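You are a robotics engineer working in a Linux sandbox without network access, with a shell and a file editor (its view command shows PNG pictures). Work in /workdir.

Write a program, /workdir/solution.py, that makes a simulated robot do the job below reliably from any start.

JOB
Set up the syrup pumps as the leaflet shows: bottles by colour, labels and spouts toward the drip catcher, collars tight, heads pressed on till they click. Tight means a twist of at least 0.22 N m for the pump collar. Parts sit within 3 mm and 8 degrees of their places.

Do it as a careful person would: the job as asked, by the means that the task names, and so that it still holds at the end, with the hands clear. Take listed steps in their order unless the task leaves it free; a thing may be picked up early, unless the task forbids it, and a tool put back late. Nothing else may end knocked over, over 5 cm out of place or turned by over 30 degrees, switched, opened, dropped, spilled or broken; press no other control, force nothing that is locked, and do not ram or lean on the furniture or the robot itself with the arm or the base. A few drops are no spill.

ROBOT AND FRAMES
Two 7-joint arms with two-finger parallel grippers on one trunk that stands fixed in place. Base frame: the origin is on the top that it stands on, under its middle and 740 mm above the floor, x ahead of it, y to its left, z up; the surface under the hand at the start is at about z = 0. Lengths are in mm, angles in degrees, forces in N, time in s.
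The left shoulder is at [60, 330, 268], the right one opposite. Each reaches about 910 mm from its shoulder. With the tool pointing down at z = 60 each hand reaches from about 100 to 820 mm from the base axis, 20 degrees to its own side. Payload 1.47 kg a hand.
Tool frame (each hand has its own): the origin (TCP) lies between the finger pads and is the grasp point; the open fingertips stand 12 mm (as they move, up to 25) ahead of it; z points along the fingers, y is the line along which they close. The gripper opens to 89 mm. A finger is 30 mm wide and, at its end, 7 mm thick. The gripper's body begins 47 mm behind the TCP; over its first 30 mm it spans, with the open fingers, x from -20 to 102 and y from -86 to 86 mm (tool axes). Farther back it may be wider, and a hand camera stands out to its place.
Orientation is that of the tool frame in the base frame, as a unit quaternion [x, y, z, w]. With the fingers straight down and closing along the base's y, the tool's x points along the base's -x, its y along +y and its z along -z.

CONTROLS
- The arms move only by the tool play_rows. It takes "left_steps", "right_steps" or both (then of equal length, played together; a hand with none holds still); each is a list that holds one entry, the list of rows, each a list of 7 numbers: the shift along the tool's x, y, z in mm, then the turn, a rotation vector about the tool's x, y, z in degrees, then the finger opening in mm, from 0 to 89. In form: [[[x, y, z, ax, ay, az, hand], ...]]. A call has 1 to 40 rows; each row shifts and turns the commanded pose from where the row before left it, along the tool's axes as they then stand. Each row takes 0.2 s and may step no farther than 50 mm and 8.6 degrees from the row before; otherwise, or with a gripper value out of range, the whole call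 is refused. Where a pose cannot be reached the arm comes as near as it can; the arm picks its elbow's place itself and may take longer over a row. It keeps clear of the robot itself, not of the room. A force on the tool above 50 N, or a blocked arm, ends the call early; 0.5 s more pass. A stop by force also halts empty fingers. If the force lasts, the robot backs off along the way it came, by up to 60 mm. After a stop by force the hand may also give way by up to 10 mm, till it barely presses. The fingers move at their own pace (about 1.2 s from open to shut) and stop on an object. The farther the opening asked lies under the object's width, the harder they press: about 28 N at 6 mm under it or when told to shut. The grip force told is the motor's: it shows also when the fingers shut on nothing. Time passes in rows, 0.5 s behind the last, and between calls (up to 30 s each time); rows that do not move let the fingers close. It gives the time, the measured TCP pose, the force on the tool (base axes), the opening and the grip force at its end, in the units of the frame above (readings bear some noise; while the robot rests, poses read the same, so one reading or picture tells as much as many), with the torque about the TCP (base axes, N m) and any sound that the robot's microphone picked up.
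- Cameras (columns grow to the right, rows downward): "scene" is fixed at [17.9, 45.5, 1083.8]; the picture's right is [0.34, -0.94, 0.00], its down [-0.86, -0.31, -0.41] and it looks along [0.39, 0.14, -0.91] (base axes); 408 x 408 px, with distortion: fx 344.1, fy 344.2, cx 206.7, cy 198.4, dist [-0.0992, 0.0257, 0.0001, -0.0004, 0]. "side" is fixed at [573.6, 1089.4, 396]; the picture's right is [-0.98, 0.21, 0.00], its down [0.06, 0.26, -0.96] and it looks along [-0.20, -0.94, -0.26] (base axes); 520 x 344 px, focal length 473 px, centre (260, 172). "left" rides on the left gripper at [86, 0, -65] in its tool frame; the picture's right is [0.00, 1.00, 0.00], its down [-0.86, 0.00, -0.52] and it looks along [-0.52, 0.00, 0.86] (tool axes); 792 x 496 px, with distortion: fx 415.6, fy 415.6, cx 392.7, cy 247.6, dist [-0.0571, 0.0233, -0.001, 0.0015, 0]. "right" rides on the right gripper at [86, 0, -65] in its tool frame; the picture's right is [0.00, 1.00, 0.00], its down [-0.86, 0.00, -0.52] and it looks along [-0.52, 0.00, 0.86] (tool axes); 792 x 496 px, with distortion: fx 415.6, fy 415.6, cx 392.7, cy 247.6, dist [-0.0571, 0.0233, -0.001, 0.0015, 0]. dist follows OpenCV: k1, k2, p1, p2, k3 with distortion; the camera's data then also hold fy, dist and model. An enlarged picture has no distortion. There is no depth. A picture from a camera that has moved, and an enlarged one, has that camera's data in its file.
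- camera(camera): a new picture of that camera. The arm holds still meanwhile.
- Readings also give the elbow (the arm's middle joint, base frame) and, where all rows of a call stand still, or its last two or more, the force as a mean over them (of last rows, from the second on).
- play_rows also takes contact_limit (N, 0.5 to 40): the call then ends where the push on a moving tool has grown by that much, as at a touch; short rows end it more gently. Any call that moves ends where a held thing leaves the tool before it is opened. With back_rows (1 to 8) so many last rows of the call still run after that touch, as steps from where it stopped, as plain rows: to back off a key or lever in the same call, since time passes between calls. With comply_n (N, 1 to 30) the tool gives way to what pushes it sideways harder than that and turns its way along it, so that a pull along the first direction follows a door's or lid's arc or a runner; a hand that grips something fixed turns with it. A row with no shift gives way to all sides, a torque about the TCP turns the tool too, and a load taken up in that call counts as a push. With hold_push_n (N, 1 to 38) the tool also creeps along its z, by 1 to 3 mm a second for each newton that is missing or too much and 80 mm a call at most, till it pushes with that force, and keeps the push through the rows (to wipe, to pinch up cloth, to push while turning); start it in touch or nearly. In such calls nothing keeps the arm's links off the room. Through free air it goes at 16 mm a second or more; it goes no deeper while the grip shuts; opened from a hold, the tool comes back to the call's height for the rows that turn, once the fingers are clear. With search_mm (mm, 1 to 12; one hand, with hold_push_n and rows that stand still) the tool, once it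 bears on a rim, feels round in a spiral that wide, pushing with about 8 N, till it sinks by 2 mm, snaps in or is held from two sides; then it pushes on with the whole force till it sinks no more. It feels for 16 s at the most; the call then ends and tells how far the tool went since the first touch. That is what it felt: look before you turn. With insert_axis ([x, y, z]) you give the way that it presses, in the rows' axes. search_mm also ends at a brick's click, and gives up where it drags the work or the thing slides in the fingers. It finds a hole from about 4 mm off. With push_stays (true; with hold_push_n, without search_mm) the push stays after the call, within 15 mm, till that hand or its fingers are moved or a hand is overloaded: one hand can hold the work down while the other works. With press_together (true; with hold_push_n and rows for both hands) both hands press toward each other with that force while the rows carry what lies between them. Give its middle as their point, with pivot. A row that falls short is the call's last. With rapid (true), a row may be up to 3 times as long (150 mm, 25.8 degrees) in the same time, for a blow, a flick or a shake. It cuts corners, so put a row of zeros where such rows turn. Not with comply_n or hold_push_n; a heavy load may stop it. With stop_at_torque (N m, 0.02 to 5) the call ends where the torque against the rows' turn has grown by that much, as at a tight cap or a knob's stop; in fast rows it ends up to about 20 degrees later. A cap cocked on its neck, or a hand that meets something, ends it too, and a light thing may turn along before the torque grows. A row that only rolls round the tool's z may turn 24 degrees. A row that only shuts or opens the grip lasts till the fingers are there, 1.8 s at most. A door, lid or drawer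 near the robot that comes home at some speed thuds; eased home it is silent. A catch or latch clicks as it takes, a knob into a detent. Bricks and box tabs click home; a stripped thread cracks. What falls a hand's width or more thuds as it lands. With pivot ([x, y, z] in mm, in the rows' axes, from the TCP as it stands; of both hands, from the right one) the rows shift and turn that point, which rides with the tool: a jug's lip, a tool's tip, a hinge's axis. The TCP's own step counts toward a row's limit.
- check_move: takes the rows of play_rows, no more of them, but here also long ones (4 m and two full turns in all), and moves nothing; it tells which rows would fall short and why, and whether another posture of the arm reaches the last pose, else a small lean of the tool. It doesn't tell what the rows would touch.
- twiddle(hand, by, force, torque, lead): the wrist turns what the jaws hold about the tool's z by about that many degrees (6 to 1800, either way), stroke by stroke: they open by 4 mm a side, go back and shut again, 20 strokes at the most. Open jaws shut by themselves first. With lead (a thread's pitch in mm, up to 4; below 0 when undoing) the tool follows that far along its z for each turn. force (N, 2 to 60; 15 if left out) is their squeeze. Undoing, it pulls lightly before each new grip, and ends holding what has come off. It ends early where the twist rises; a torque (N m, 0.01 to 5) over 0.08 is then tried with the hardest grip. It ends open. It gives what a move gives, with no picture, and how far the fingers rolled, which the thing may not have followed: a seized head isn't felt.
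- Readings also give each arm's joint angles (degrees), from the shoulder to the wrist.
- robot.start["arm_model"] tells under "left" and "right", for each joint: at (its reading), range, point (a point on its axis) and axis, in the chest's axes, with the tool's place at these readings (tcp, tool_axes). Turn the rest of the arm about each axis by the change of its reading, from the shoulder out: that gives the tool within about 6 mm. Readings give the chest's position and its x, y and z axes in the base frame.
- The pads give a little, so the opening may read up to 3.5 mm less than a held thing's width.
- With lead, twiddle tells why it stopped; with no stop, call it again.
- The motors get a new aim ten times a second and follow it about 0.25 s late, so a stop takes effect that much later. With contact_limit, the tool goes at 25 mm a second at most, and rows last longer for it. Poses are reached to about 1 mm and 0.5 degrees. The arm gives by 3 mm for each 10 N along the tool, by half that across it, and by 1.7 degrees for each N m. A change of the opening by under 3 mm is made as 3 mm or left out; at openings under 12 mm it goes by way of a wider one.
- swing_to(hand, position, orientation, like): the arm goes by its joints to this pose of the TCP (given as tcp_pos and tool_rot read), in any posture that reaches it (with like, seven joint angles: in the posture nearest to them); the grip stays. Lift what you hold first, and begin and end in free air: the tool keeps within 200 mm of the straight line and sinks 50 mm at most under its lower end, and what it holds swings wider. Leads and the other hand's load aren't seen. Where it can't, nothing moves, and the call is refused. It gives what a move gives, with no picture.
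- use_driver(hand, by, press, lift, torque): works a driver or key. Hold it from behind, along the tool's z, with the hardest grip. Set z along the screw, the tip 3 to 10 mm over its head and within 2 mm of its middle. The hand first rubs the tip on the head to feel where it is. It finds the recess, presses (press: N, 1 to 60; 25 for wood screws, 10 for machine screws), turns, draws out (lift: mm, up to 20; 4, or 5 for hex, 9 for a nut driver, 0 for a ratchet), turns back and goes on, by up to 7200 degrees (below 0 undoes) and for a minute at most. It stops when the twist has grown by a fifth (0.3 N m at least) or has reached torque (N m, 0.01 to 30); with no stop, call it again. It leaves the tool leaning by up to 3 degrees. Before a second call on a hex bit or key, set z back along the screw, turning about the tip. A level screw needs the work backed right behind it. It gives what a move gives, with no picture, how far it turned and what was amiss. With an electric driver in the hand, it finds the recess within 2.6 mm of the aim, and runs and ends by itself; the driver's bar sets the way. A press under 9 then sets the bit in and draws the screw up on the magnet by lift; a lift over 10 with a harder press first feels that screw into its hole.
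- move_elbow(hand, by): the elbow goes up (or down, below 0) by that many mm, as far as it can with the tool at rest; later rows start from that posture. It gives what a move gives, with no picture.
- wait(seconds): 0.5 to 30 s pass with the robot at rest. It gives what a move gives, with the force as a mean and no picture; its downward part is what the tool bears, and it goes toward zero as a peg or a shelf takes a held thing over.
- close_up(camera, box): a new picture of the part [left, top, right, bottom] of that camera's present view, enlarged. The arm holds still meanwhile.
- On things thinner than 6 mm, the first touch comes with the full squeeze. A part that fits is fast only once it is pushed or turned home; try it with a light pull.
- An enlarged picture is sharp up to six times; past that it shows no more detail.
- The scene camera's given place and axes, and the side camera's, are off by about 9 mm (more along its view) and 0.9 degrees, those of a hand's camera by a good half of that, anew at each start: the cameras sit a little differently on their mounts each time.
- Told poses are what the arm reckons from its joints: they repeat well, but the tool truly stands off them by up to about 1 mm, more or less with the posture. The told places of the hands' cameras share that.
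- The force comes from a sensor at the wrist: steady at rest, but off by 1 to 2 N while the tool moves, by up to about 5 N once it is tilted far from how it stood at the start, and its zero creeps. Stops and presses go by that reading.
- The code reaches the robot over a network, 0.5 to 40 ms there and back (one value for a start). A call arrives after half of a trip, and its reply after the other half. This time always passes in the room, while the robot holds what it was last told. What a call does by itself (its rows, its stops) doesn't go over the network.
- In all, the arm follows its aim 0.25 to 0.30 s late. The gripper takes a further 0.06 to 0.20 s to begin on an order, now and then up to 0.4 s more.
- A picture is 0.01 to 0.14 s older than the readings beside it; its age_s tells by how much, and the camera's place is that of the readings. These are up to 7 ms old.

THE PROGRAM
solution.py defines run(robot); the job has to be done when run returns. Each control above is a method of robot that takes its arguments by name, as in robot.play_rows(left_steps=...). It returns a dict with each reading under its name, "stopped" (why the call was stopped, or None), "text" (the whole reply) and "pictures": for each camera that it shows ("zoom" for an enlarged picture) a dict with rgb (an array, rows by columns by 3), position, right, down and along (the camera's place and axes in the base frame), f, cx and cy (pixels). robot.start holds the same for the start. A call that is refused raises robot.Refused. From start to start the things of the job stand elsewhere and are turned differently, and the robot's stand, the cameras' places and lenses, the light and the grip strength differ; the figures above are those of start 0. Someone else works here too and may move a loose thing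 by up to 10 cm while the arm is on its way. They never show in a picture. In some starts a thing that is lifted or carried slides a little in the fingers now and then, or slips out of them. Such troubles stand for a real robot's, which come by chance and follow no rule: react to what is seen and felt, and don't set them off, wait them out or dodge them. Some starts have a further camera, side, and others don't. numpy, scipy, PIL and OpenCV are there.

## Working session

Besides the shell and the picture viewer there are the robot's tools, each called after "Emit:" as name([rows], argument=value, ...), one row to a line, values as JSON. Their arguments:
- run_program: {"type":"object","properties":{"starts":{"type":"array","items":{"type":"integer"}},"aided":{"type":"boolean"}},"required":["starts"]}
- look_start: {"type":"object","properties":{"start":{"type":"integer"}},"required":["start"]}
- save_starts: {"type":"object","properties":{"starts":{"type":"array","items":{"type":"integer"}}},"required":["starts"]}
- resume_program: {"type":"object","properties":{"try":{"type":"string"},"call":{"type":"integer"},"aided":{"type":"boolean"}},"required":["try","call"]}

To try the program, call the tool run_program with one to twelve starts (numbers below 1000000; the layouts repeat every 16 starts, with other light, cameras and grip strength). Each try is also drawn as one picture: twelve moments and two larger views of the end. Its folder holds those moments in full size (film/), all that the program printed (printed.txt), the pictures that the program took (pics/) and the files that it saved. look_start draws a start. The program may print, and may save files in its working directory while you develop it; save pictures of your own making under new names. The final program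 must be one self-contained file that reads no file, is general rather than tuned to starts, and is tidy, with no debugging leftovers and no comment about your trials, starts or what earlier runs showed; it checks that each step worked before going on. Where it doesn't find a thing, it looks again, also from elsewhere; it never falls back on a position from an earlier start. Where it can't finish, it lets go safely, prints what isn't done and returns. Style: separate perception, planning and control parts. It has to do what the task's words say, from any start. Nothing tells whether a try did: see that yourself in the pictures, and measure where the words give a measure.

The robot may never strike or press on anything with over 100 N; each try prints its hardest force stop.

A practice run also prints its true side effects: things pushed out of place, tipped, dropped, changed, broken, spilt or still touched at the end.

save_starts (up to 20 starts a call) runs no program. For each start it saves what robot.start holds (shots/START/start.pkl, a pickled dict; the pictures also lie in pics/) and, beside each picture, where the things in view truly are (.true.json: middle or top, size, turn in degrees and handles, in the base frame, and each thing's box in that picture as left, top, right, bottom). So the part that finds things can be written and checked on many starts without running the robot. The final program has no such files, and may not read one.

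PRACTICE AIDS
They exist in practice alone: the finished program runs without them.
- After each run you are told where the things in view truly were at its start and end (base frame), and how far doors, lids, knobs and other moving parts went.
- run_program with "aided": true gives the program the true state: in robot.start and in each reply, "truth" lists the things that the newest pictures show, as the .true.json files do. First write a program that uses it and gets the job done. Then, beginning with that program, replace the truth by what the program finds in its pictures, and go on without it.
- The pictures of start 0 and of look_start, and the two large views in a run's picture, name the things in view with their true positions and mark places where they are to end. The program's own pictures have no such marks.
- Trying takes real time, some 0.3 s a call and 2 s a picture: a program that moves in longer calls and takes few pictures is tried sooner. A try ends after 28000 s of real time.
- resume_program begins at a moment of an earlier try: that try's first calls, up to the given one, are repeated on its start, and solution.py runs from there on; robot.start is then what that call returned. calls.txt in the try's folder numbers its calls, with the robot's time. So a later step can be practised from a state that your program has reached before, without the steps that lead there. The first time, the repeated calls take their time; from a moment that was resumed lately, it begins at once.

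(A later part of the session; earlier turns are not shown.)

Emit:
run_program(starts=[80,81,82,83,84,85,86,87])

```text
start 80: the program ran to its end; ended at 1523 s after 689 calls; force stops 0; side effects: none; picture: runs/035_start80/film.png
truly, at the start (base frame, mm): syrup caddy middle [282.0, 255.0, 17.0], turned -29.0 degrees; drip catcher middle [350.0, -138.0, 9.0], turned -109.0 degrees; syrup bottle middle [450.0, 520.0, 64.0], turned 22.0 degrees; pump body middle [703.0, 416.0, 99.0], turned -158.0 degrees; pump spring middle [469.0, 153.0, 12.0], turned 165.0 degrees; syrup bottle middle [547.0, 492.0, 64.0], turned -101.0 degrees; pump body middle [642.0, 392.0, 99.0], turned -158.0 degrees; pump spring middle [380.0, 71.0, 12.0], turned 176.0 degrees; syrup bottle middle [325.0, 447.0, 64.0], turned -58.0 degrees; pump body middle [582.0, 368.0, 99.0], turned -158.0 degrees; pump spring middle [202.0, 125.0, 12.0], turned 64.0 degrees; pump collar middle [119.0, 165.0, 10.0], turned 163.0 degrees; pump collar middle [157.0, 84.0, 10.0], turned 109.0 degrees; pump collar middle [171.0, -63.0, 10.0], turned 52.0 degrees; pump head middle [290.0, 27.0, 14.0], turned -122.0 degrees; pump head middle [234.0, -92.0, 14.0], turned 136.0 degrees
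truly, at the end (base frame, mm): syrup caddy middle [282.0, 255.0, 17.0], turned -29.0 degrees; drip catcher middle [265.0, 222.0, 17.0], turned -29.0 degrees; syrup bottle middle [224.0, 325.0, 74.0], turned -28.0 degrees; pump body middle [373.0, 242.0, 108.0], turned 179.0 degrees; pump spring middle [298.0, 284.0, 157.0], turned 178.0 degrees; syrup bottle middle [298.0, 283.0, 74.0], turned -29.0 degrees; pump body middle [298.0, 283.0, 108.0], turned 178.0 degrees; pump spring middle [223.0, 325.0, 157.0], turned -145.0 degrees; syrup bottle middle [373.0, 242.0, 74.0], turned -29.0 degrees; pump body middle [224.0, 324.0, 108.0], turned -163.0 degrees; pump spring middle [373.0, 243.0, 157.0], turned 105.0 degrees; pump collar middle [373.0, 242.0, 135.0], turned -164.0 degrees; pump collar middle [224.0, 325.0, 135.0], turned 146.0 degrees; pump collar middle [298.0, 283.0, 135.0], turned 104.0 degrees; pump head middle [289.0, 265.0, 184.0], turned -29.0 degrees; pump head middle [214.0, 307.0, 184.0], turned -31.0 degrees
Setback: the left arm was stopped (stopped in row 40 (left hand): the held thing left the tool).
Setback: the left arm was stopped (stopped in row 7 (left hand): the held thing left the tool).
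Setback: the left arm was stopped (stopped in row 4 (left hand): the held thing left the tool).
The pumps are set up.

start 81: the program ran to its end; ended at 1077 s after 483 calls; force stops 3, the hardest at 50 N; side effects: none; picture: runs/035_start81/film.png
truly, at the start (base frame, mm): syrup caddy middle [424.0, 93.0, 17.0], turned -140.0 degrees; drip catcher middle [290.0, -148.0, 9.0], turned -135.0 degrees; syrup bottle middle [526.0, 479.0, 64.0], turned -120.0 degrees; pump body middle [642.0, 428.0, 99.0], turned -129.0 degrees; pump spring middle [270.0, 115.0, 12.0], turned 139.0 degrees; syrup bottle middle [611.0, 563.0, 64.0], turned 20.0 degrees; pump body middle [601.0, 377.0, 99.0], turned -129.0 degrees; pump spring middle [276.0, -40.0, 12.0], turned 57.0 degrees; syrup bottle middle [445.0, 427.0, 64.0], turned 68.0 degrees; pump body middle [560.0, 327.0, 99.0], turned -129.0 degrees; pump spring middle [441.0, -144.0, 12.0], turned -102.0 degrees; pump collar middle [197.0, 182.0, 10.0], turned -103.0 degrees; pump collar middle [40.0, 98.0, 10.0], turned -147.0 degrees; pump collar middle [78.0, -70.0, 10.0], turned 97.0 degrees; pump head middle [204.0, 25.0, 14.0], turned -136.0 degrees; pump head middle [217.0, -97.0, 14.0], turned -160.0 degrees
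truly, at the end (base frame, mm): syrup caddy middle [424.0, 93.0, 17.0], turned -140.0 degrees; drip catcher middle [399.0, 122.0, 17.0], turned -140.0 degrees; syrup bottle middle [511.0, 121.0, 74.0], turned -140.0 degrees; pump body middle [380.0, 12.0, 108.0], turned 176.0 degrees; pump spring middle [511.0, 121.0, 157.0], turned 164.0 degrees; syrup bottle middle [446.0, 67.0, 74.0], turned -140.0 degrees; pump body middle [446.0, 67.0, 108.0], turned -172.0 degrees; pump spring middle [445.0, 67.0, 157.0], turned 82.0 degrees; syrup bottle middle [379.0, 12.0, 74.0], turned -140.0 degrees; pump body middle [511.0, 121.0, 108.0], turned -156.0 degrees; pump spring middle [380.0, 13.0, 157.0], turned -95.0 degrees; pump collar middle [511.0, 121.0, 135.0], turned -90.0 degrees; pump collar middle [379.0, 12.0, 135.0], turned -104.0 degrees; pump collar middle [446.0, 67.0, 135.0], turned 171.0 degrees; pump head middle [498.0, 136.0, 184.0], turned -141.0 degrees; pump head middle [434.0, 83.0, 184.0], turned -142.0 degrees
The pumps are set up.

start 82: the program ran to its end; ended at 1102 s after 497 calls; force stops 1, the hardest at 50 N; side effects: none; picture: runs/035_start82/film.png
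truly, at the start (base frame, mm): syrup caddy middle [219.0, 241.0, 17.0], turned -123.0 degrees; drip catcher middle [255.0, -184.0, 9.0], turned -135.0 degrees; syrup bottle middle [380.0, 426.0, 64.0], turned -163.0 degrees; pump body middle [690.0, 282.0, 99.0], turned -149.0 degrees; pump spring middle [397.0, 0.0, 12.0], turned -7.0 degrees; syrup bottle middle [288.0, 499.0, 64.0], turned -95.0 degrees; pump body middle [634.0, 249.0, 99.0], turned -149.0 degrees; pump spring middle [129.0, 70.0, 12.0], turned -123.0 degrees; syrup bottle middle [393.0, 135.0, 64.0], turned -131.0 degrees; pump body middle [578.0, 216.0, 99.0], turned -149.0 degrees; pump spring middle [317.0, 16.0, 12.0], turned 115.0 degrees; pump collar middle [345.0, 67.0, 10.0], turned 28.0 degrees; pump collar middle [103.0, 7.0, 10.0], turned 37.0 degrees; pump collar middle [58.0, -113.0, 10.0], turned -155.0 degrees; pump head middle [249.0, -76.0, 14.0], turned -112.0 degrees; pump head middle [154.0, -106.0, 14.0], turned -130.0 degrees
truly, at the end (base frame, mm): syrup caddy middle [219.0, 241.0, 17.0], turned -123.0 degrees; drip catcher middle [188.0, 263.0, 17.0], turned -123.0 degrees; syrup bottle middle [293.0, 294.0, 74.0], turned -123.0 degrees; pump body middle [200.0, 151.0, 108.0], turned 167.0 degrees; pump spring middle [246.0, 225.0, 157.0], turned 2.0 degrees; syrup bottle middle [247.0, 224.0, 74.0], turned -123.0 degrees; pump body middle [293.0, 294.0, 108.0], turned -154.0 degrees; pump spring middle [201.0, 151.0, 157.0], turned -96.0 degrees; syrup bottle middle [200.0, 151.0, 74.0], turned -123.0 degrees; pump body middle [247.0, 224.0, 108.0], turned -165.0 degrees; pump spring middle [293.0, 295.0, 157.0], turned 154.0 degrees; pump collar middle [247.0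, 224.0, 135.0], turned 25.0 degrees; pump collar middle [200.0, 151.0, 135.0], turned -8.0 degrees; pump collar middle [293.0, 294.0, 135.0], turned -74.0 degrees; pump head middle [230.0, 235.0, 184.0], turned -123.0 degrees; pump head middle [183.0, 162.0, 184.0], turned -122.0 degrees
The pumps are set up.

start 83: the program ran to its end; ended at 1420 s after 659 calls; force stops 0; side effects: none; picture: runs/035_start83/film.png
truly, at the start (base frame, mm): syrup caddy middle [444.0, 181.0, 17.0], turned -156.0 degrees; drip catcher middle [325.0, -113.0, 9.0], turned -135.0 degrees; syrup bottle middle [410.0, 453.0, 64.0], turned -5.0 degrees; pump body middle [719.0, 392.0, 99.0], turned -137.0 degrees; pump spring middle [186.0, 228.0, 12.0], turned 21.0 degrees; syrup bottle middle [715.0, 598.0, 64.0], turned -125.0 degrees; pump body middle [671.0, 348.0, 99.0], turned -137.0 degrees; pump spring middle [302.0, 250.0, 12.0], turned 72.0 degrees; syrup bottle middle [509.0, 386.0, 64.0], turned -48.0 degrees; pump body middle [623.0, 304.0, 99.0], turned -137.0 degrees; pump spring middle [35.0, 163.0, 12.0], turned -126.0 degrees; pump collar middle [195.0, 127.0, 10.0], turned 101.0 degrees; pump collar middle [100.0, 133.0, 10.0], turned -39.0 degrees; pump collar middle [116.0, 55.0, 10.0], turned -85.0 degrees; pump head middle [282.0, 43.0, 14.0], turned -151.0 degrees; pump head middle [204.0, -38.0, 14.0], turned -170.0 degrees
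truly, at the end (base frame, mm): syrup caddy middle [444.0, 181.0, 17.0], turned -156.0 degrees; drip catcher middle [428.0, 216.0, 17.0], turned -156.0 degrees; syrup bottle middle [536.0, 186.0, 74.0], turned -156.0 degrees; pump body middle [379.0, 117.0, 108.0], turned -164.0 degrees; pump spring middle [535.0, 185.0, 157.0], turned 30.0 degrees; syrup bottle middle [458.0, 151.0, 74.0], turned -156.0 degrees; pump body middle [535.0, 185.0, 108.0], turned -156.0 degrees; pump spring middle [458.0, 151.0, 157.0], turned 64.0 degrees; syrup bottle middle [379.0, 117.0, 74.0], turned -155.0 degrees; pump body middle [458.0, 151.0, 108.0], turned -153.0 degrees; pump spring middle [380.0, 117.0, 157.0], turned -73.0 degrees; pump collar middle [458.0, 151.0, 135.0], turned 129.0 degrees; pump collar middle [379.0, 117.0, 135.0], turned 6.0 degrees; pump collar middle [536.0, 186.0, 135.0], turned -48.0 degrees; pump head middle [527.0, 204.0, 184.0], turned -158.0 degrees; pump head middle [450.0, 170.0, 184.0], turned -157.0 degrees
Setback: the left arm was stopped (stopped in row 19 (left hand): the held thing left the tool).
Setback: the left arm was stopped (stopped in row 13 (left hand): the held thing left the tool).
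The pumps are set up.

start 84: the program ran to its end; ended at 1004 s after 462 calls; force stops 0; side effects: none; picture: runs/035_start84/film.png
truly, at the start (base frame, mm): syrup caddy middle [365.0, 234.0, 17.0], turned -5.0 degrees; drip catcher middle [343.0, -111.0, 9.0], turned -132.0 degrees; syrup bottle middle [551.0, 471.0, 64.0], turned 52.0 degrees; pump body middle [732.0, 355.0, 99.0], turned -122.0 degrees; pump spring middle [517.0, 80.0, 12.0], turned -77.0 degrees; syrup bottle middle [751.0, 533.0, 64.0], turned -53.0 degrees; pump body middle [698.0, 300.0, 99.0], turned -122.0 degrees; pump spring middle [237.0, -129.0, 12.0], turned 163.0 degrees; syrup bottle middle [427.0, 457.0, 64.0], turned 115.0 degrees; pump body middle [663.0, 245.0, 99.0], turned -122.0 degrees; pump spring middle [141.0, 184.0, 12.0], turned -125.0 degrees; pump collar middle [221.0, 94.0, 10.0], turned -103.0 degrees; pump collar middle [80.0, 136.0, 10.0], turned -22.0 degrees; pump collar middle [144.0, -62.0, 10.0], turned 42.0 degrees; pump head middle [318.0, 2.0, 14.0], turned -137.0 degrees; pump head middle [213.0, -8.0, 14.0], turned -61.0 degrees
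truly, at the end (base frame, mm): syrup caddy middle [365.0, 234.0, 17.0], turned -5.0 degrees; drip catcher middle [363.0, 195.0, 17.0], turned 175.0 degrees; syrup bottle middle [284.0, 273.0, 74.0], turned -5.0 degrees; pump body middle [453.0, 259.0, 108.0], turned -140.0 degrees; pump spring middle [284.0, 272.0, 157.0], turned -66.0 degrees; syrup bottle middle [368.0, 265.0, 74.0], turned -5.0 degrees; pump body middle [284.0, 273.0, 108.0], turned -138.0 degrees; pump spring middle [368.0, 265.0, 157.0], turned -145.0 degrees; syrup bottle middle [453.0, 259.0, 74.0], turned -5.0 degrees; pump body middle [368.0, 266.0, 108.0], turned -128.0 degrees; pump spring middle [453.0, 260.0, 157.0], turned -75.0 degrees; pump collar middle [368.0, 265.0, 135.0], turned -69.0 degrees; pump collar middle [453.0, 259.0, 135.0], turned 38.0 degrees; pump collar middle [284.0, 273.0, 135.0], turned 83.0 degrees; pump head middle [282.0, 253.0, 184.0], turned -4.0 degrees; pump head middle [367.0, 246.0, 184.0], turned -4.0 degrees
The pumps are set up.

start 85: the program ran to its end; ended at 3103 s after 1679 calls; force stops 0; side effects: none; picture: runs/035_start85/film.png
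truly, at the start (base frame, mm): syrup caddy middle [394.0, 207.0, 17.0], turned -138.0 degrees; drip catcher middle [295.0, -147.0, 9.0], turned 41.0 degrees; syrup bottle middle [593.0, 452.0, 64.0], turned 49.0 degrees; pump body middle [716.0, 374.0, 99.0], turned -127.0 degrees; pump spring middle [266.0, 321.0, 12.0], turned -26.0 degrees; syrup bottle middle [559.0, 532.0, 64.0], turned 62.0 degrees; pump body middle [677.0, 322.0, 99.0], turned -127.0 degrees; pump spring middle [521.0, 133.0, 12.0], turned -51.0 degrees; syrup bottle middle [446.0, 448.0, 64.0], turned -93.0 degrees; pump body middle [639.0, 270.0, 99.0], turned -127.0 degrees; pump spring middle [257.0, 59.0, 12.0], turned 178.0 degrees; pump collar middle [155.0, 251.0, 10.0], turned 133.0 degrees; pump collar middle [182.0, 139.0, 10.0], turned -21.0 degrees; pump collar middle [22.0, 101.0, 10.0], turned -103.0 degrees; pump head middle [387.0, -5.0, 14.0], turned 80.0 degrees; pump head middle [240.0, -37.0, 14.0], turned -174.0 degrees
truly, at the end (base frame, mm): syrup caddy middle [394.0, 207.0, 17.0], turned -138.0 degrees; drip catcher middle [368.0, 235.0, 17.0], turned 42.0 degrees; syrup bottle middle [480.0, 240.0, 74.0], turned -138.0 degrees; pump body middle [352.0, 126.0, 108.0], turned -167.0 degrees; pump spring middle [352.0, 126.0, 157.0], turned -59.0 degrees; syrup bottle middle [415.0, 183.0, 74.0], turned -139.0 degrees; pump body middle [479.0, 240.0, 108.0], turned -145.0 degrees; pump spring middle [414.0, 183.0, 157.0], turned -57.0 degrees; syrup bottle middle [352.0, 126.0, 74.0], turned -137.0 degrees; pump body middle [415.0, 183.0, 108.0], turned -144.0 degrees; pump spring middle [479.0, 240.0, 157.0], turned -145.0 degrees; pump collar middle [352.0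, 126.0, 135.0], turned 104.0 degrees; pump collar middle [415.0, 183.0, 135.0], turned 10.0 degrees; pump collar middle [480.0, 240.0, 135.0], turned 86.0 degrees; pump head middle [476.0, 260.0, 190.0], turned -172.0 degrees; pump head middle [402.0, 198.0, 184.0], turned -140.0 degrees
Setback: the left arm was stopped (stopped in row 12 (left hand): the held thing left the tool).
Setback: the fingers did not close on the head.
Setback: the head does not sit in the fingers as it should.
Setback: the left arm refused an order.
Setback: the left arm refused an order.
Setback: the left arm has no clear way.
Setback: the left arm refused an order.
Setback: the fingers met something beside the head.
Setback: the fingers met something beside the head.
Setback: the fingers met something beside the head.
Setback: the fingers met something beside the head.
Setback: the fingers met something beside the head.
Setback: the fingers met something beside the head.
Setback: the fingers met something beside the head.
Setback: the fingers met something beside the head.
Setback: the fingers met something beside the head.
Setback: the fingers met something beside the head.
Setback: the fingers met something beside the head.
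Setback: the fingers met something beside the head.
Not done: fasten the head of pump 1; put in the head of pump 3

start 86: the program ran to its end; ended at 1261 s after 579 calls; force stops 0; side effects: none; picture: runs/035_start86/film.png
truly, at the start (base frame, mm): syrup caddy middle [382.0, 278.0, 17.0], turned -49.0 degrees; drip catcher middle [346.0, -102.0, 9.0], turned -123.0 degrees; syrup bottle middle [612.0, 557.0, 64.0], turned 169.0 degrees; pump body middle [748.0, 387.0, 99.0], turned -124.0 degrees; pump spring middle [185.0, 134.0, 12.0], turned 60.0 degrees; syrup bottle middle [818.0, 474.0, 64.0], turned 177.0 degrees; pump body middle [711.0, 334.0, 99.0], turned -124.0 degrees; pump spring middle [502.0, 28.0, 12.0], turned 88.0 degrees; syrup bottle middle [494.0, 361.0, 64.0], turned 69.0 degrees; pump body middle [675.0, 280.0, 99.0], turned -124.0 degrees; pump spring middle [189.0, 224.0, 12.0], turned 79.0 degrees; pump collar middle [303.0, 47.0, 10.0], turned -128.0 degrees; pump collar middle [101.0, 72.0, 10.0], turned 35.0 degrees; pump collar middle [158.0, 34.0, 10.0], turned 152.0 degrees; pump head middle [279.0, -28.0, 14.0], turned -130.0 degrees; pump head middle [201.0, -56.0, 14.0], turned 116.0 degrees
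truly, at the end (base frame, mm): syrup caddy middle [382.0, 278.0, 17.0], turned -49.0 degrees; drip catcher middle [353.0, 253.0, 17.0], turned -49.0 degrees; syrup bottle middle [352.0, 363.0, 74.0], turned -49.0 degrees; pump body middle [463.0, 234.0, 108.0], turned -137.0 degrees; pump spring middle [352.0, 364.0, 157.0], turned 131.0 degrees; syrup bottle middle [408.0, 299.0, 74.0], turned -49.0 degrees; pump body middle [352.0, 363.0, 108.0], turned -66.0 degrees; pump spring middle [408.0, 298.0, 157.0], turned 112.0 degrees; syrup bottle middle [463.0, 234.0, 74.0], turned -49.0 degrees; pump body middle [408.0, 299.0, 108.0], turned -125.0 degrees; pump spring middle [463.0, 234.0, 157.0], turned 103.0 degrees; pump collar middle [408.0, 299.0, 135.0], turned -98.0 degrees; pump collar middle [463.0, 234.0, 135.0], turned 111.0 degrees; pump collar middle [352.0, 363.0, 135.0], turned -134.0 degrees; pump head middle [393.0, 286.0, 184.0], turned -50.0 degrees; pump head middle [337.0, 351.0, 184.0], turned -52.0 degrees
Setback: the fingers did not close on the catcher.
The pumps are set up.

start 87: the program ran to its end; ended at 1209 s after 532 calls; force stops 0; side effects: none; picture: runs/035_start87/film.png
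truly, at the start (base frame, mm): syrup caddy middle [380.0, 199.0, 17.0], turned -119.0 degrees; drip catcher middle [359.0, -91.0, 9.0], turned -127.0 degrees; syrup bottle middle [572.0, 399.0, 64.0], turned 52.0 degrees; pump body middle [751.0, 353.0, 99.0], turned -139.0 degrees; pump spring middle [551.0, 297.0, 12.0], turned -28.0 degrees; syrup bottle middle [504.0, 529.0, 64.0], turned 109.0 degrees; pump body middle [702.0, 310.0, 99.0], turned -139.0 degrees; pump spring middle [596.0, 212.0, 12.0], turned -100.0 degrees; syrup bottle middle [458.0, 430.0, 64.0], turned 51.0 degrees; pump body middle [653.0, 268.0, 99.0], turned -139.0 degrees; pump spring middle [158.0, 258.0, 12.0], turned 157.0 degrees; pump collar middle [108.0, 149.0, 10.0], turned -60.0 degrees; pump collar middle [151.0, -2.0, 10.0], turned 2.0 degrees; pump collar middle [167.0, -170.0, 10.0], turned -176.0 degrees; pump head middle [311.0, 2.0, 14.0], turned -140.0 degrees; pump head middle [219.0, 70.0, 14.0], turned -162.0 degrees
truly, at the end (base frame, mm): syrup caddy middle [380.0, 199.0, 17.0], turned -119.0 degrees; drip catcher middle [346.0, 217.0, 17.0], turned -119.0 degrees; syrup bottle middle [450.0, 258.0, 74.0], turned -119.0 degrees; pump body middle [368.0, 109.0, 108.0], turned 179.0 degrees; pump spring middle [409.0, 184.0, 157.0], turned -42.0 degrees; syrup bottle middle [409.0, 184.0, 74.0], turned -119.0 degrees; pump body middle [450.0, 258.0, 108.0], turned -150.0 degrees; pump spring middle [450.0, 257.0, 157.0], turned -100.0 degrees; syrup bottle middle [368.0, 109.0, 74.0], turned -119.0 degrees; pump body middle [409.0, 184.0, 108.0], turned -150.0 degrees; pump spring middle [368.0, 110.0, 157.0], turned 142.0 degrees; pump collar middle [368.0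, 109.0, 135.0], turned -173.0 degrees; pump collar middle [409.0, 184.0, 135.0], turned 38.0 degrees; pump collar middle [450.0, 258.0, 135.0], turned -125.0 degrees; pump head middle [391.0, 194.0, 184.0], turned -120.0 degrees; pump head middle [433.0, 268.0, 184.0], turned -120.0 degrees
The pumps are set up.
```

```bash
cd /workdir; ls runs/035_start85 runs/035_start85/film | head -40; ls runs/035_start85/pics | wc -l; ls runs/035_start85/pics | tail -3; wc runs/035_start85/calls.txt; sed -n '500,504p' runs/035_start85/calls.txt | cut -c1-400; grep -n -i "refus\|swing" runs/035_start85/calls.txt | cut -c1-330 | head -20
```

```text
runs/035_start85:
calls.txt
film
film.png
pics
printed.txt
solution.py

runs/035_start85/film:
00_0s.png
01_60s.png
02_135s.png
03_238s.png
04_378s.png
05_621s.png
06_1081s.png
07_1425s.png
08_1800s.png
09_2217s.png
10_2607s.png
11_3103s.png
904
992_left.png
997_zoom.json
997_zoom.png
 1676  6704 38091 runs/035_start85/calls.txt
500 1199.8 s check_move
501 1202.0 s play_rows
502 1202.0 s close_up
503 1203.1 s play_rows
504 1206.5 s play_rows
44:44 51.6 s swing_to
90:90 143.2 s swing_to
136:136 239.7 s swing_to
217:217 399.0 s swing_to
695:695 1588.0 s swing_to
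731:731 1624.6 s swing_to
787:787 1754.7 s swing_to
823:823 1791.3 s swing_to
884:884 1918.1 s swing_to
920:920 1954.6 s swing_to
976:976 2086.9 s swing_to
1012:1012 2124.2 s swing_to
```

View /workdir/runs/035_start85/film.png

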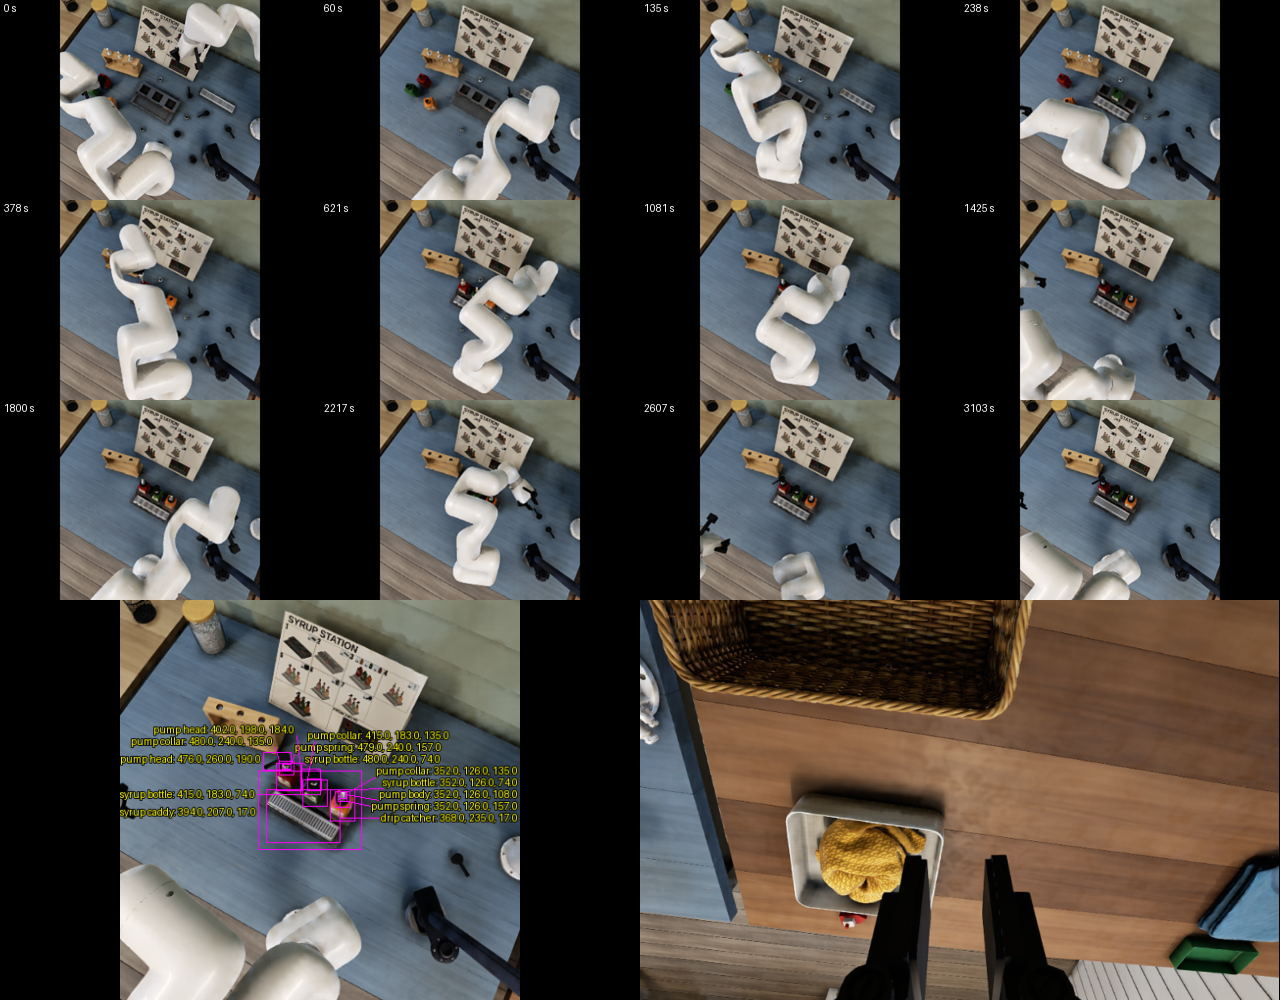

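```bash
cd /workdir; wc -l src/*.py solution.py; cat runs/035_start85/printed.txt | head -50; tail -60 runs/035_start85/calls.txt
```

```text
    92 src/a_geometry.py
   322 src/b_models.py
   298 src/c_vision.py
   138 src/d_chart.py
   449 src/d_survey.py
   500 src/e_plan.py
   185 src/f_control.py
   318 src/g_job.py
   381 src/h_steps.py
    66 src/x_base.py
    99 src/z_debug.py
  2649 solution.py
  5497 total
Setback: the left arm was stopped (stopped in row 12 (left hand): the held thing left the tool).
Setback: the fingers did not close on the head.
Setback: the head does not sit in the fingers as it should.
Setback: the left arm refused an order.
Setback: the left arm refused an order.
Setback: the left arm has no clear way.
Setback: the left arm refused an order.
Setback: the fingers met something beside the head.
Setback: the fingers met something beside the head.
Setback: the fingers met something beside the head.
Setback: the fingers met something beside the head.
Setback: the fingers met something beside the head.
Setback: the fingers met something beside the head.
Setback: the fingers met something beside the head.
Setback: the fingers met something beside the head.
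Setback: the fingers met something beside the head.
Setback: the fingers met something beside the head.
Setback: the fingers met something beside the head.
Setback: the fingers met something beside the head.
Not done: fasten the head of pump 1; put in the head of pump 3
1617 3019.3 s check_move
1618 3024.2 s play_rows
1619 3024.3 s close_up
1620 3027.2 s play_rows
1621 3029.8 s play_rows
1622 3029.8 s check_move
1623 3033.8 s play_rows
1624 3033.8 s camera
1625 3033.9 s check_move
1626 3036.8 s play_rows
1627 3036.9 s camera
1628 3036.9 s check_move
1629 3039.9 s play_rows
1630 3039.9 s camera
1631 3039.9 s check_move
1632 3042.3 s play_rows
1633 3042.3 s camera
1634 3042.4 s check_move
1635 3044.3 s play_rows
1636 3044.4 s camera
1637 3044.4 s check_move
1638 3046.5 s play_rows
1639 3046.6 s camera
1640 3046.6 s check_move
1641 3049.3 s play_rows
1642 3049.4 s camera
1643 3049.4 s check_move
1644 3051.4 s play_rows
1645 3051.4 s camera
1646 3051.5 s check_move
1647 3053.4 s play_rows
1648 3053.5 s camera
1649 3053.5 s check_move
1650 3055.5 s play_rows
1651 3055.5 s camera
1652 3055.6 s check_move
1653 3057.5 s play_rows
1654 3057.5 s camera
1655 3057.6 s check_move
1656 3063.6 s play_rows
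1657 3063.6 s camera
1658 3063.7 s check_move
1659 3066.0 s play_rows
1660 3066.0 s camera
1661 3066.1 s check_move
1662 3069.0 s play_rows
1663 3069.0 s camera
1664 3069.1 s check_move
1665 3071.2 s play_rows
1666 3071.2 s camera
1667 3071.3 s check_move
1668 3073.5 s play_rows
1669 3073.5 s camera
1670 3088.2 s check_move
1671 3093.1 s play_rows
1672 3093.1 s close_up
1673 3096.1 s play_rows
1674 3098.6 s play_rows
1675 3098.7 s check_move
1676 3102.8 s play_rows
```

```bash
cd /workdir; cat src/h_steps.py
```

```text
# =============================================================================
# The job
# =============================================================================

THREAD_PITCH, COLLAR_TORQUE = 3.0, 0.3
PLAIN_COST, MISHAP_COST, TURNOVER_COST, DEAD_END_COST = 24.0, 8.0, 120.0, 250.0
DETOUR_COSTS = {"left": 8.0, "right": 45.0}
MOST_EFFORTS, IMPASSE_EFFORTS = 12, 3
# The height above where a part comes to rest at which it is still free, and that at which it may be let go.
ENTRIES = {"bottle": (29, 4), "body": (118, 3), "collar": (59, 6.5), "spring": (49, 4), "head": (18, 10.5)}
# Shifts and turns against the catcher's seat, each with the pace at which it is gone to.
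CATCHER_WAY = (((-2, 1.5, 18, 8, 1.2), 10), ((-2, 1.5, 8.3, 8, 1.2), 2), ((0.7, 0, 8.3, 8, 1.2), 1),
               ((0.5, 0, 5.5, 8, 0), 1), ((0.3, -1, 5, 8, 0), 1))


class Job(Worker):
    """The leaflet's steps."""

    def __init__(self, robot):
        super().__init__(robot)
        self.fastened = set()       # slots
        self.mishaps = []           # the tool's poses at which something went wrong

    # ---- Choosing what to move, and how

    def direct_plans(self, part, pocket):
        bench = self.bench
        passed = [bench.caddy] if part.name == "catcher" else bench.stack(pocket)
        return plans(picks("left", part, self.obstacles(side="left")), bench.place_of(part.name, pocket), pocket,
                     self.obstacles(*passed, side="left"))

    def onward_cost(self, part, pocket):
        """The cost of the next move of a part that waits at an open place: to its slot, or onto its foot or side."""
        others = self.obstacles(side="left")
        if tilt_of(part.pose) > 135:
            return TURNOVER_COST + 0.05 * abs(length(part.middle - SHOULDERS["left"]) - 480)
        found = (self.direct_plans(part, pocket) if goes_straight_in(part)
                 else plans(picks("left", part, others), upright(*part.middle[:2]), None, others))
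        return found[0].cost if found else DEAD_END_COST

    def detours(self, part, pocket, rests):
        """Ways to move a part to an open place and rest it there, costed together with its next move."""
        self.bench.loose.remove(part)
        more_holds = () if part.at(rests[0]).standing else SHIFTING_HOLDS.get(part.name, ())
        taken = {side: picks(side, part, self.obstacles(side=side), more_holds) for side in DETOUR_COSTS}
        found = []
        for place in [place for rest in rests for place in open_places(part, rest, self.obstacles())]:
            ways = [plan for side in taken for plan in plans(taken[side], place, None, self.obstacles(side=side))[:6]]
            if ways and ((onward := self.onward_cost(part.at(place), pocket)) < DEAD_END_COST or not part.standing):
                found += [replace(plan, cost=0.5 * plan.cost + onward + DETOUR_COSTS[plan.side]) for plan in ways]
        self.bench.loose.append(part)
        return found

    def options(self, parts, pocket):
        """Yields lists of plans for these parts: first the plain ways, then those with more steps."""
        direct = [plan for part in parts if goes_straight_in(part) and part.label_turns == (0,)
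                  for plan in self.direct_plans(part, pocket)[:24]]
        yield [plan for plan in direct if plan.cost < PLAIN_COST]
        yield ([plan for plan in direct if plan.cost >= PLAIN_COST]
               + [plan for part in parts if part.name != "body" and (part.standing or not goes_straight_in(part))
                  for plan in self.detours(part, pocket, [np.eye(4)])])
        yield [plan for part in parts if not part.standing for plan in self.detours(part, pocket, lying_rests(part))]

    def first_possible(self, found):
        """The cheapest of the plans that its arm can carry out; that arm is then at work."""
        def cost(plan):
            repeats = sum(apart(mishap, tool) < 40 and np.allclose(mishap[:3, :3], tool[:3, :3], atol=0.3)
                          for mishap in self.mishaps for tool in (plan.grasp, plan.release))
            return plan.cost + MISHAP_COST * repeats

        for plan in sorted(found, key=cost)[:60]:
            self.use(plan.side)
            if (legs := way_of(plan, self.hand.aim, self.obstacles())) and self.hand.can_follow(*legs):
                NOTE("plan", plan.part, plan.side, HELD(plan), plan.pocket, plan.cost)
                return plan
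            NOTE("not possible", plan.part, plan.side, HELD(plan), plan.cost, bool(legs))
        return None

    def choose(self, name):
        """The best way to fill a slot with a part of this kind, or else to move one to a better place.

        A part that blocks a slot comes first, then one that has fallen.
        """
        bench = self.bench
        parts = [part for part in bench.loose if part.name == name]
        parts = [part for part in parts if bench.pocket_under(part) is not None][:1] or parts
        for standing, pocket in itertools.product((False, True), bench.open_pockets(name)):
            fitting = [part for part in parts
                       if part.standing == standing and part.colour in ("", bench.colours[pocket])]
            for found in self.options(fitting, pocket):
                if plan := self.first_possible(found):
                    return plan
        bench.doubt(parts)
        raise Impasse(f"no {name} is to be seen within reach")

    # ---- Putting a part into its slot

    def step_aside(self, station):
        """Moves a load that is held from the side to where the camera sees most of the station beyond it."""
        hand, back = self.hand, -unit(self.hand.aim[:3, 2] * (1, 1, 0))
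        ways = [line(hand.aim, twist(*by * back + aside * np.cross(UP, back) + 12 * UP) @ hand.aim, 15)
                for by, aside in lattice((0, 40, 80, 120, 160), (0, -45, 45, -90, 90))]

        def worth(way):
            outline = Outline(hand.view_from(way[-1]), station, [self.load.at(way[-1] @ self.load.pose)])
            return len(outline) * outline.scale ** 2

        for way in sorted(ways, key=worth, reverse=True):
            if clearance(way, hand.opening, self.obstacles(), self.load) > 3 and hand.can_follow(way):
                hand.go(way)
                return

    def aim(self):
        """From one picture of the load and of what it goes onto, the place as the arm must take it.

        All that lies under the place is found as a whole; then, if it shows well, the part that takes the load.
        """
        plan, bench, start = self.plan, self.bench, self.hand.aim
        if plan.part.name in ("catcher", "bottle"):
            under, mate = [bench.caddy, *bench.placed.values()], bench.caddy
            spot, margin = mapped(plan.place, self.load.shape.points * (1, 1, 0)), 60
        else:
            under, mate = bench.stack(plan.pocket), bench.stack(plan.pocket)[:2][-1]
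            spot, margin = np.vstack([part.points[part.points[:, 2] > 100] for part in under]), 12
        whole = joined("station", under)
        if not plan.part.standing:
            self.step_aside(whole)
        self.check_load(view := self.hand.look(np.vstack([self.carried.points, spot]), margin))
        if not (match := self.sight(whole, (3, 3, 0, 0, 0, 1.5), view, under)).good(0.4):
            raise Setback("the caddy is not where it was")
        change = match.pose @ inverse(whole.pose)
        if (match := self.sight(mate.at(change @ mate.pose), (1, 1, 0, 0, 0, 0), view, [mate])).good(0.65, 35):
            change = match.pose @ inverse(mate.pose)
        if not plan.part.standing:
            self.hand.move(start, 15)
        return change @ plan.place

    def lower(self, place):
        """Lowers the load onto the place till it touches; returns how far above it that was."""
        self.hand.feel(self.holding_at(raised(place, -2.5)), 4 if self.load.name == "bottle" else 3, 3.0)
        NOTE("lowered", untwist(inverse(place) @ self.carried.pose), self.hand.force)
        return self.carried.pose[2, 3] - place[2, 3]

    def put_catcher(self, place):
        """The tray's back wall leaves no room for a finger, so the catcher goes in tilted, a corner first."""
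        flip = twist(about_z=180 * round(yaw_of(inverse(self.bench.caddy.pose) @ place) / 180))
        for step, pace in CATCHER_WAY:
            self.hand.move(self.holding_at(place @ flip @ twist(*step) @ flip), pace)
        return True

    def put_on(self, place):
        """Lowers the load to where it rests; if it bears on a rim, feels round. Tells whether it got there."""
        free, may_stay = ENTRIES[self.load.name]
        self.hand.move(self.holding_at(raised(place, free)), 6)
        if (above := self.lower(place)) > may_stay:
            self.hand.press(8, 12, search_mm=3)
            NOTE("searched", untwist(inverse(place) @ self.carried.pose), self.hand.force, self.hand.reply["text"][:300])
            above = self.lower(place)
        return above <= may_stay

    def put_head(self, place):
        """The head goes over the stem against friction."""
        self.put_on(place)
        for force in (13, 21):
            self.hand.press(force, 10)
            NOTE("pressed", untwist(inverse(place) @ self.carried.pose), self.hand.force)
            if self.carried.pose[2, 3] < place[2, 3] + 4:
                return True
        return False

    def put_in(self):
        """Puts the load into the slot under it and lets go. Returns the part."""
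        name = self.load.name
        put = {"catcher": self.put_catcher, "head": self.put_head}.get(name, self.put_on)
        for _ in range(3):
            place = self.aim()
            if put(rest := raised(place, UNFASTENED.get(name, 0.0))):
                return self.let_go(rest)
            self.hand.move(self.holding_at(raised(place, self.plan.hold.hover)), 10)
        raise Setback(f"the {name} does not go in")

    def see_seated(self, part):
        """Looks how a part sits that was left in the caddy; it counts as placed only if it sits right."""
        match = self.sight(part, (2, 2, 6, 0, 0, 0 if HOLDS[part.name].alike == ANY_TURN else 3))
        NOTE("placed", part.name, TRUE(part.name, part.pose[:, 3]))
        if not match.good(0.45):
            raise Setback(f"the {part.name} is not on its seat")
        part.pose = match.pose
        if part.name == "bottle" and (view := self.look_at_side(part, 0)):
            if shows_label(part.pose, [view], self.bench.things(part)) is False:
                part.label_turns = FACES[1:]
        self.bench.note_seated()

    def nudge(self, catcher):
        """Drags the catcher with the shut fingertips, at the end that is farthest from its place in the tray."""
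        place = self.bench.place_of("catcher", 1)
        place = place @ twist(about_z=180 * round(yaw_of(inverse(place) @ catcher.pose) / 180))
        ends = lattice((-70, 70), [0], [CATCHER_TOP])
        spot, goal = max(zip(mapped(catcher.pose, ends), mapped(place, ends)),
                         key=lambda pair: length(pair[1][:2] - pair[0][:2]))
        tool = self.stand_over(spot + UP * fingertips_ahead(0), ANY_TURN, 0, 12, [catcher])
        self.hand.set_fingers(0)
        self.hand.feel(raised(tool, -10), 3, 3.0)
        self.hand.press(4, 14, (goal - spot)[:2])
        self.hand.asked = 89.0
        self.hand.move(raised(self.hand.aim, RETREAT), 8)
        catcher.pose = twist(*(goal - spot)) @ catcher.pose
        self.see_seated(catcher)

    def install(self, name):
        """Takes a part to its slot, or to a place from which it gets there better."""
        for part in self.bench.loose:
            if part.name == name == "catcher" and self.bench.pocket_under(part) is not None:
                self.nudge(part)
                return
        if not self.approach(plan := self.choose(name)):
            return
        self.take()
        self.travel(self.holding_at(raised(plan.place, plan.hold.hover)))
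        if plan.pocket is not None:
            self.see_seated(self.put_in())
            return
        self.check_load()
        if not (part := self.set_down(plan.place)).standing:
            self.find_again(part)
        elif part.label_turns != (0,):
            self.use("left")
            self.read_label(part)

    # ---- Fastening

    def stand_over(self, point, azimuths, stroke, opening, passed):
        """Brings the hand above the point, upright and with room for the stroke; returns its pose at the point."""
        self.use("left")
        hand = self.hand
        hand.asked = opening
        for tool in stances(point, azimuths, stroke, opening, self.obstacles(*passed)):
            there = next(routes(hand.side, hand.aim, raised(tool, 45), opening, self.obstacles()), None)
            if there and hand.can_follow(there, [tool], line(tool, tool @ twist(about_z=-stroke))):
                hand.go(there)
                return tool
        raise Setback("the hand has no room above the caddy")

    def straddle(self, pocket, part, azimuths, stroke):
        """Brings the open fingers down round a placed part."""
        hold = HOLDS[part.name]
        point = part.pose[:3, 3] + UP * (hold.height + 5 + fingertips_ahead(hold.width))
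        tool = self.stand_over(point, azimuths, stroke, hold.width + 17, self.bench.stack(pocket))
        if not (match := self.sight(part, (3, 3, 0, 0, 0, 0))).good(0.45):
            raise Setback(f"the {part.name} is not where it was")
        tool[:2, 3] = match.pose[:2, 3]
        if self.hand.feel(tool, 6):
            raise Setback(f"the fingers met something beside the {part.name}")

    def is_down(self, part):
        """Looks at a placed collar or head, notes its turn and height, and tells whether it is all the way down."""
        seat_z, travel = SEATS_Z[part.name], UNFASTENED[part.name]
        midway = part.at(raised(part.pose, seat_z + travel / 2 - part.pose[2, 3]))
        match = self.sight(midway, (3, 3, travel, 0, 0, 7 if part.name == "head" else 0), within=[part])
        NOTE("fastened", TRUE(part.name, part.pose[:, 3]))
        if not match.good(0.45):
            raise Setback(f"the {part.name} is not where it was")
        down = match.pose[2, 3] < seat_z + 2.5
        part.pose = upright(*part.pose[:2, 3], seat_z if down else match.pose[2, 3], yaw_of(match.pose))
        return down

    def fasten_collar(self, pocket):
        """Screws the collar down till it is tight. One that has jammed on the way is undone again."""
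        collar = self.bench.placed["collar", pocket]
        self.straddle(pocket, collar, ANY_TURN, -100)
        hand = self.hand
        for _ in range(4):
            rolled, stopped = hand.screw(1440, COLLAR_TORQUE, THREAD_PITCH)
            if tight := rolled < 25 and "torque asked" in stopped:
                break
        hand.move(raised(hand.aim, RETREAT), 12)
        if not self.is_down(collar):
            sunk = max(SEATS_Z["collar"] + UNFASTENED["collar"] - collar.pose[2, 3], 0.0)
            self.straddle(pocket, collar, ANY_TURN, 100)
            hand.screw(-360 * sunk / THREAD_PITCH - 180, 1.5 * COLLAR_TORQUE, -THREAD_PITCH)
            hand.set_fingers(HOLDS["collar"].width + 12)
            collar.pose = raised(collar.pose, sunk)
            raise Setback("the collar does not go down")
        if not tight:
            raise Setback("the collar does not come tight")

    def turn_head(self, pocket, within):
        """Turns the head on its stem till the spout points over the catcher."""
        head, hold = self.bench.placed["head", pocket], HOLDS["head"]
        for _ in range(5):
            if abs(astray := wrapped(yaw_of(self.bench.caddy.pose) - yaw_of(head.pose))) < within:
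                return
            stroke = np.clip(astray, -95, 95)
            self.straddle(pocket, head, np.add(hold.turns, yaw_of(head.pose)), stroke)
            hand = self.hand
            hand.set_fingers(hold.width - 4)
            before = hand.pose
            hand.follow(line(hand.aim, hand.aim @ twist(about_z=-stroke), turn=4.0), stop_at_torque=0.15)
            hand.set_fingers(hold.width + 10)
            head.pose = head.pose @ twist(about_z=yaw_of(hand.pose @ inverse(before)))
            hand.move(raised(hand.aim, RETREAT), 12)
            self.is_down(head)
        raise Setback("the spout does not turn toward the catcher")

    def press_home(self, tool):
        """Presses down with the shut fingertips from about this pose, harder step by step, till something clicks."""
        hand = self.hand
        hand.set_fingers(0)
        hand.feel(raised(tool, -6), 4, 3.0)
        for _ in range(24):
            if "snap" in hand.heard or hand.force[2] > 46 or hand.pose[2, 3] < tool[2, 3] - 12:
                break
            astray = tool[:2, 3] - hand.pose[:2, 3]
            hand.follow([twist(*0.7 * astray, -2.5 if hand.force[2] < 20 else -1.3) @ hand.aim])
        hand.move(raised(tool, 8), 4)
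        hand.asked = 60.0
        hand.move(raised(tool, 45), 8)

    def fasten_head(self, pocket):
        """Turns the head right and presses it down till it clicks."""
        head = self.bench.placed["head", pocket]
        self.turn_head(pocket, 3.5)
        top = head.pose[:3, 3] + UP * (HEAD.height + fingertips_ahead(0))
        tool = self.stand_over(top, ANY_TURN, 0, 50, self.bench.stack(pocket))
        if not self.is_down(head):
            self.press_home(tool)
            if not self.is_down(head):
                raise Setback("the head does not click")
        self.turn_head(pocket, 5.5)

    # ---- The order of the work

    def steps_left(self):
        """The steps still to do, in the leaflet's order, each as a verb and a slot."""
        placed = self.bench.placed
        return ([("fasten", slot) for slot in placed if slot[0] in UNFASTENED and slot not in self.fastened]
                + [("put in", slot) for slot in SLOTS if slot not in placed])

    def do(self, verb, slot):
        if verb == "put in":
            self.install(slot[0])
        else:
            (self.fasten_collar if slot[0] == "collar" else self.fasten_head)(slot[1])
            self.fastened.add(slot)

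    def work(self, surveyed=False):
        """Goes through the steps. After each setback it takes stock anew; it gives up on a step that keeps failing."""
        efforts = collections.Counter()
        while self.steps_left() and efforts[progress := len(self.bench.placed) + len(self.fastened)] < MOST_EFFORTS:
            efforts[progress] += 1
            try:
                if not self.bench.first_views:
                    self.first_survey()
                elif not surveyed:
                    self.survey_again(self.mishaps[-1])
                surveyed = True
                CHECKPOINT(self)
                NOTE("step", self.steps_left()[:1])
                for step in self.steps_left()[:1]:
                    self.do(*step)
            except Setback as setback:
                print(f"Setback: {setback}.")
                NOTE("SETBACK", setback)
                efforts[progress] += IMPASSE_EFFORTS * isinstance(setback, Impasse)
                self.mishaps.append(self.hand.pose)
                self.back_off()
                surveyed = False


def run(robot):
    job = Job(robot)
    with contextlib.suppress(Setback):
        job.make_room()
    job.work()
    with contextlib.suppress(Setback):
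        job.travel(home(job.hand.side))
    left = [f"{verb} the {name}" + ("" if name == "catcher" else f" of pump {pocket + 1}")
            for verb, (name, pocket) in job.steps_left()]
    print("Not done: " + "; ".join(left) if left else "The pumps are set up.")
```

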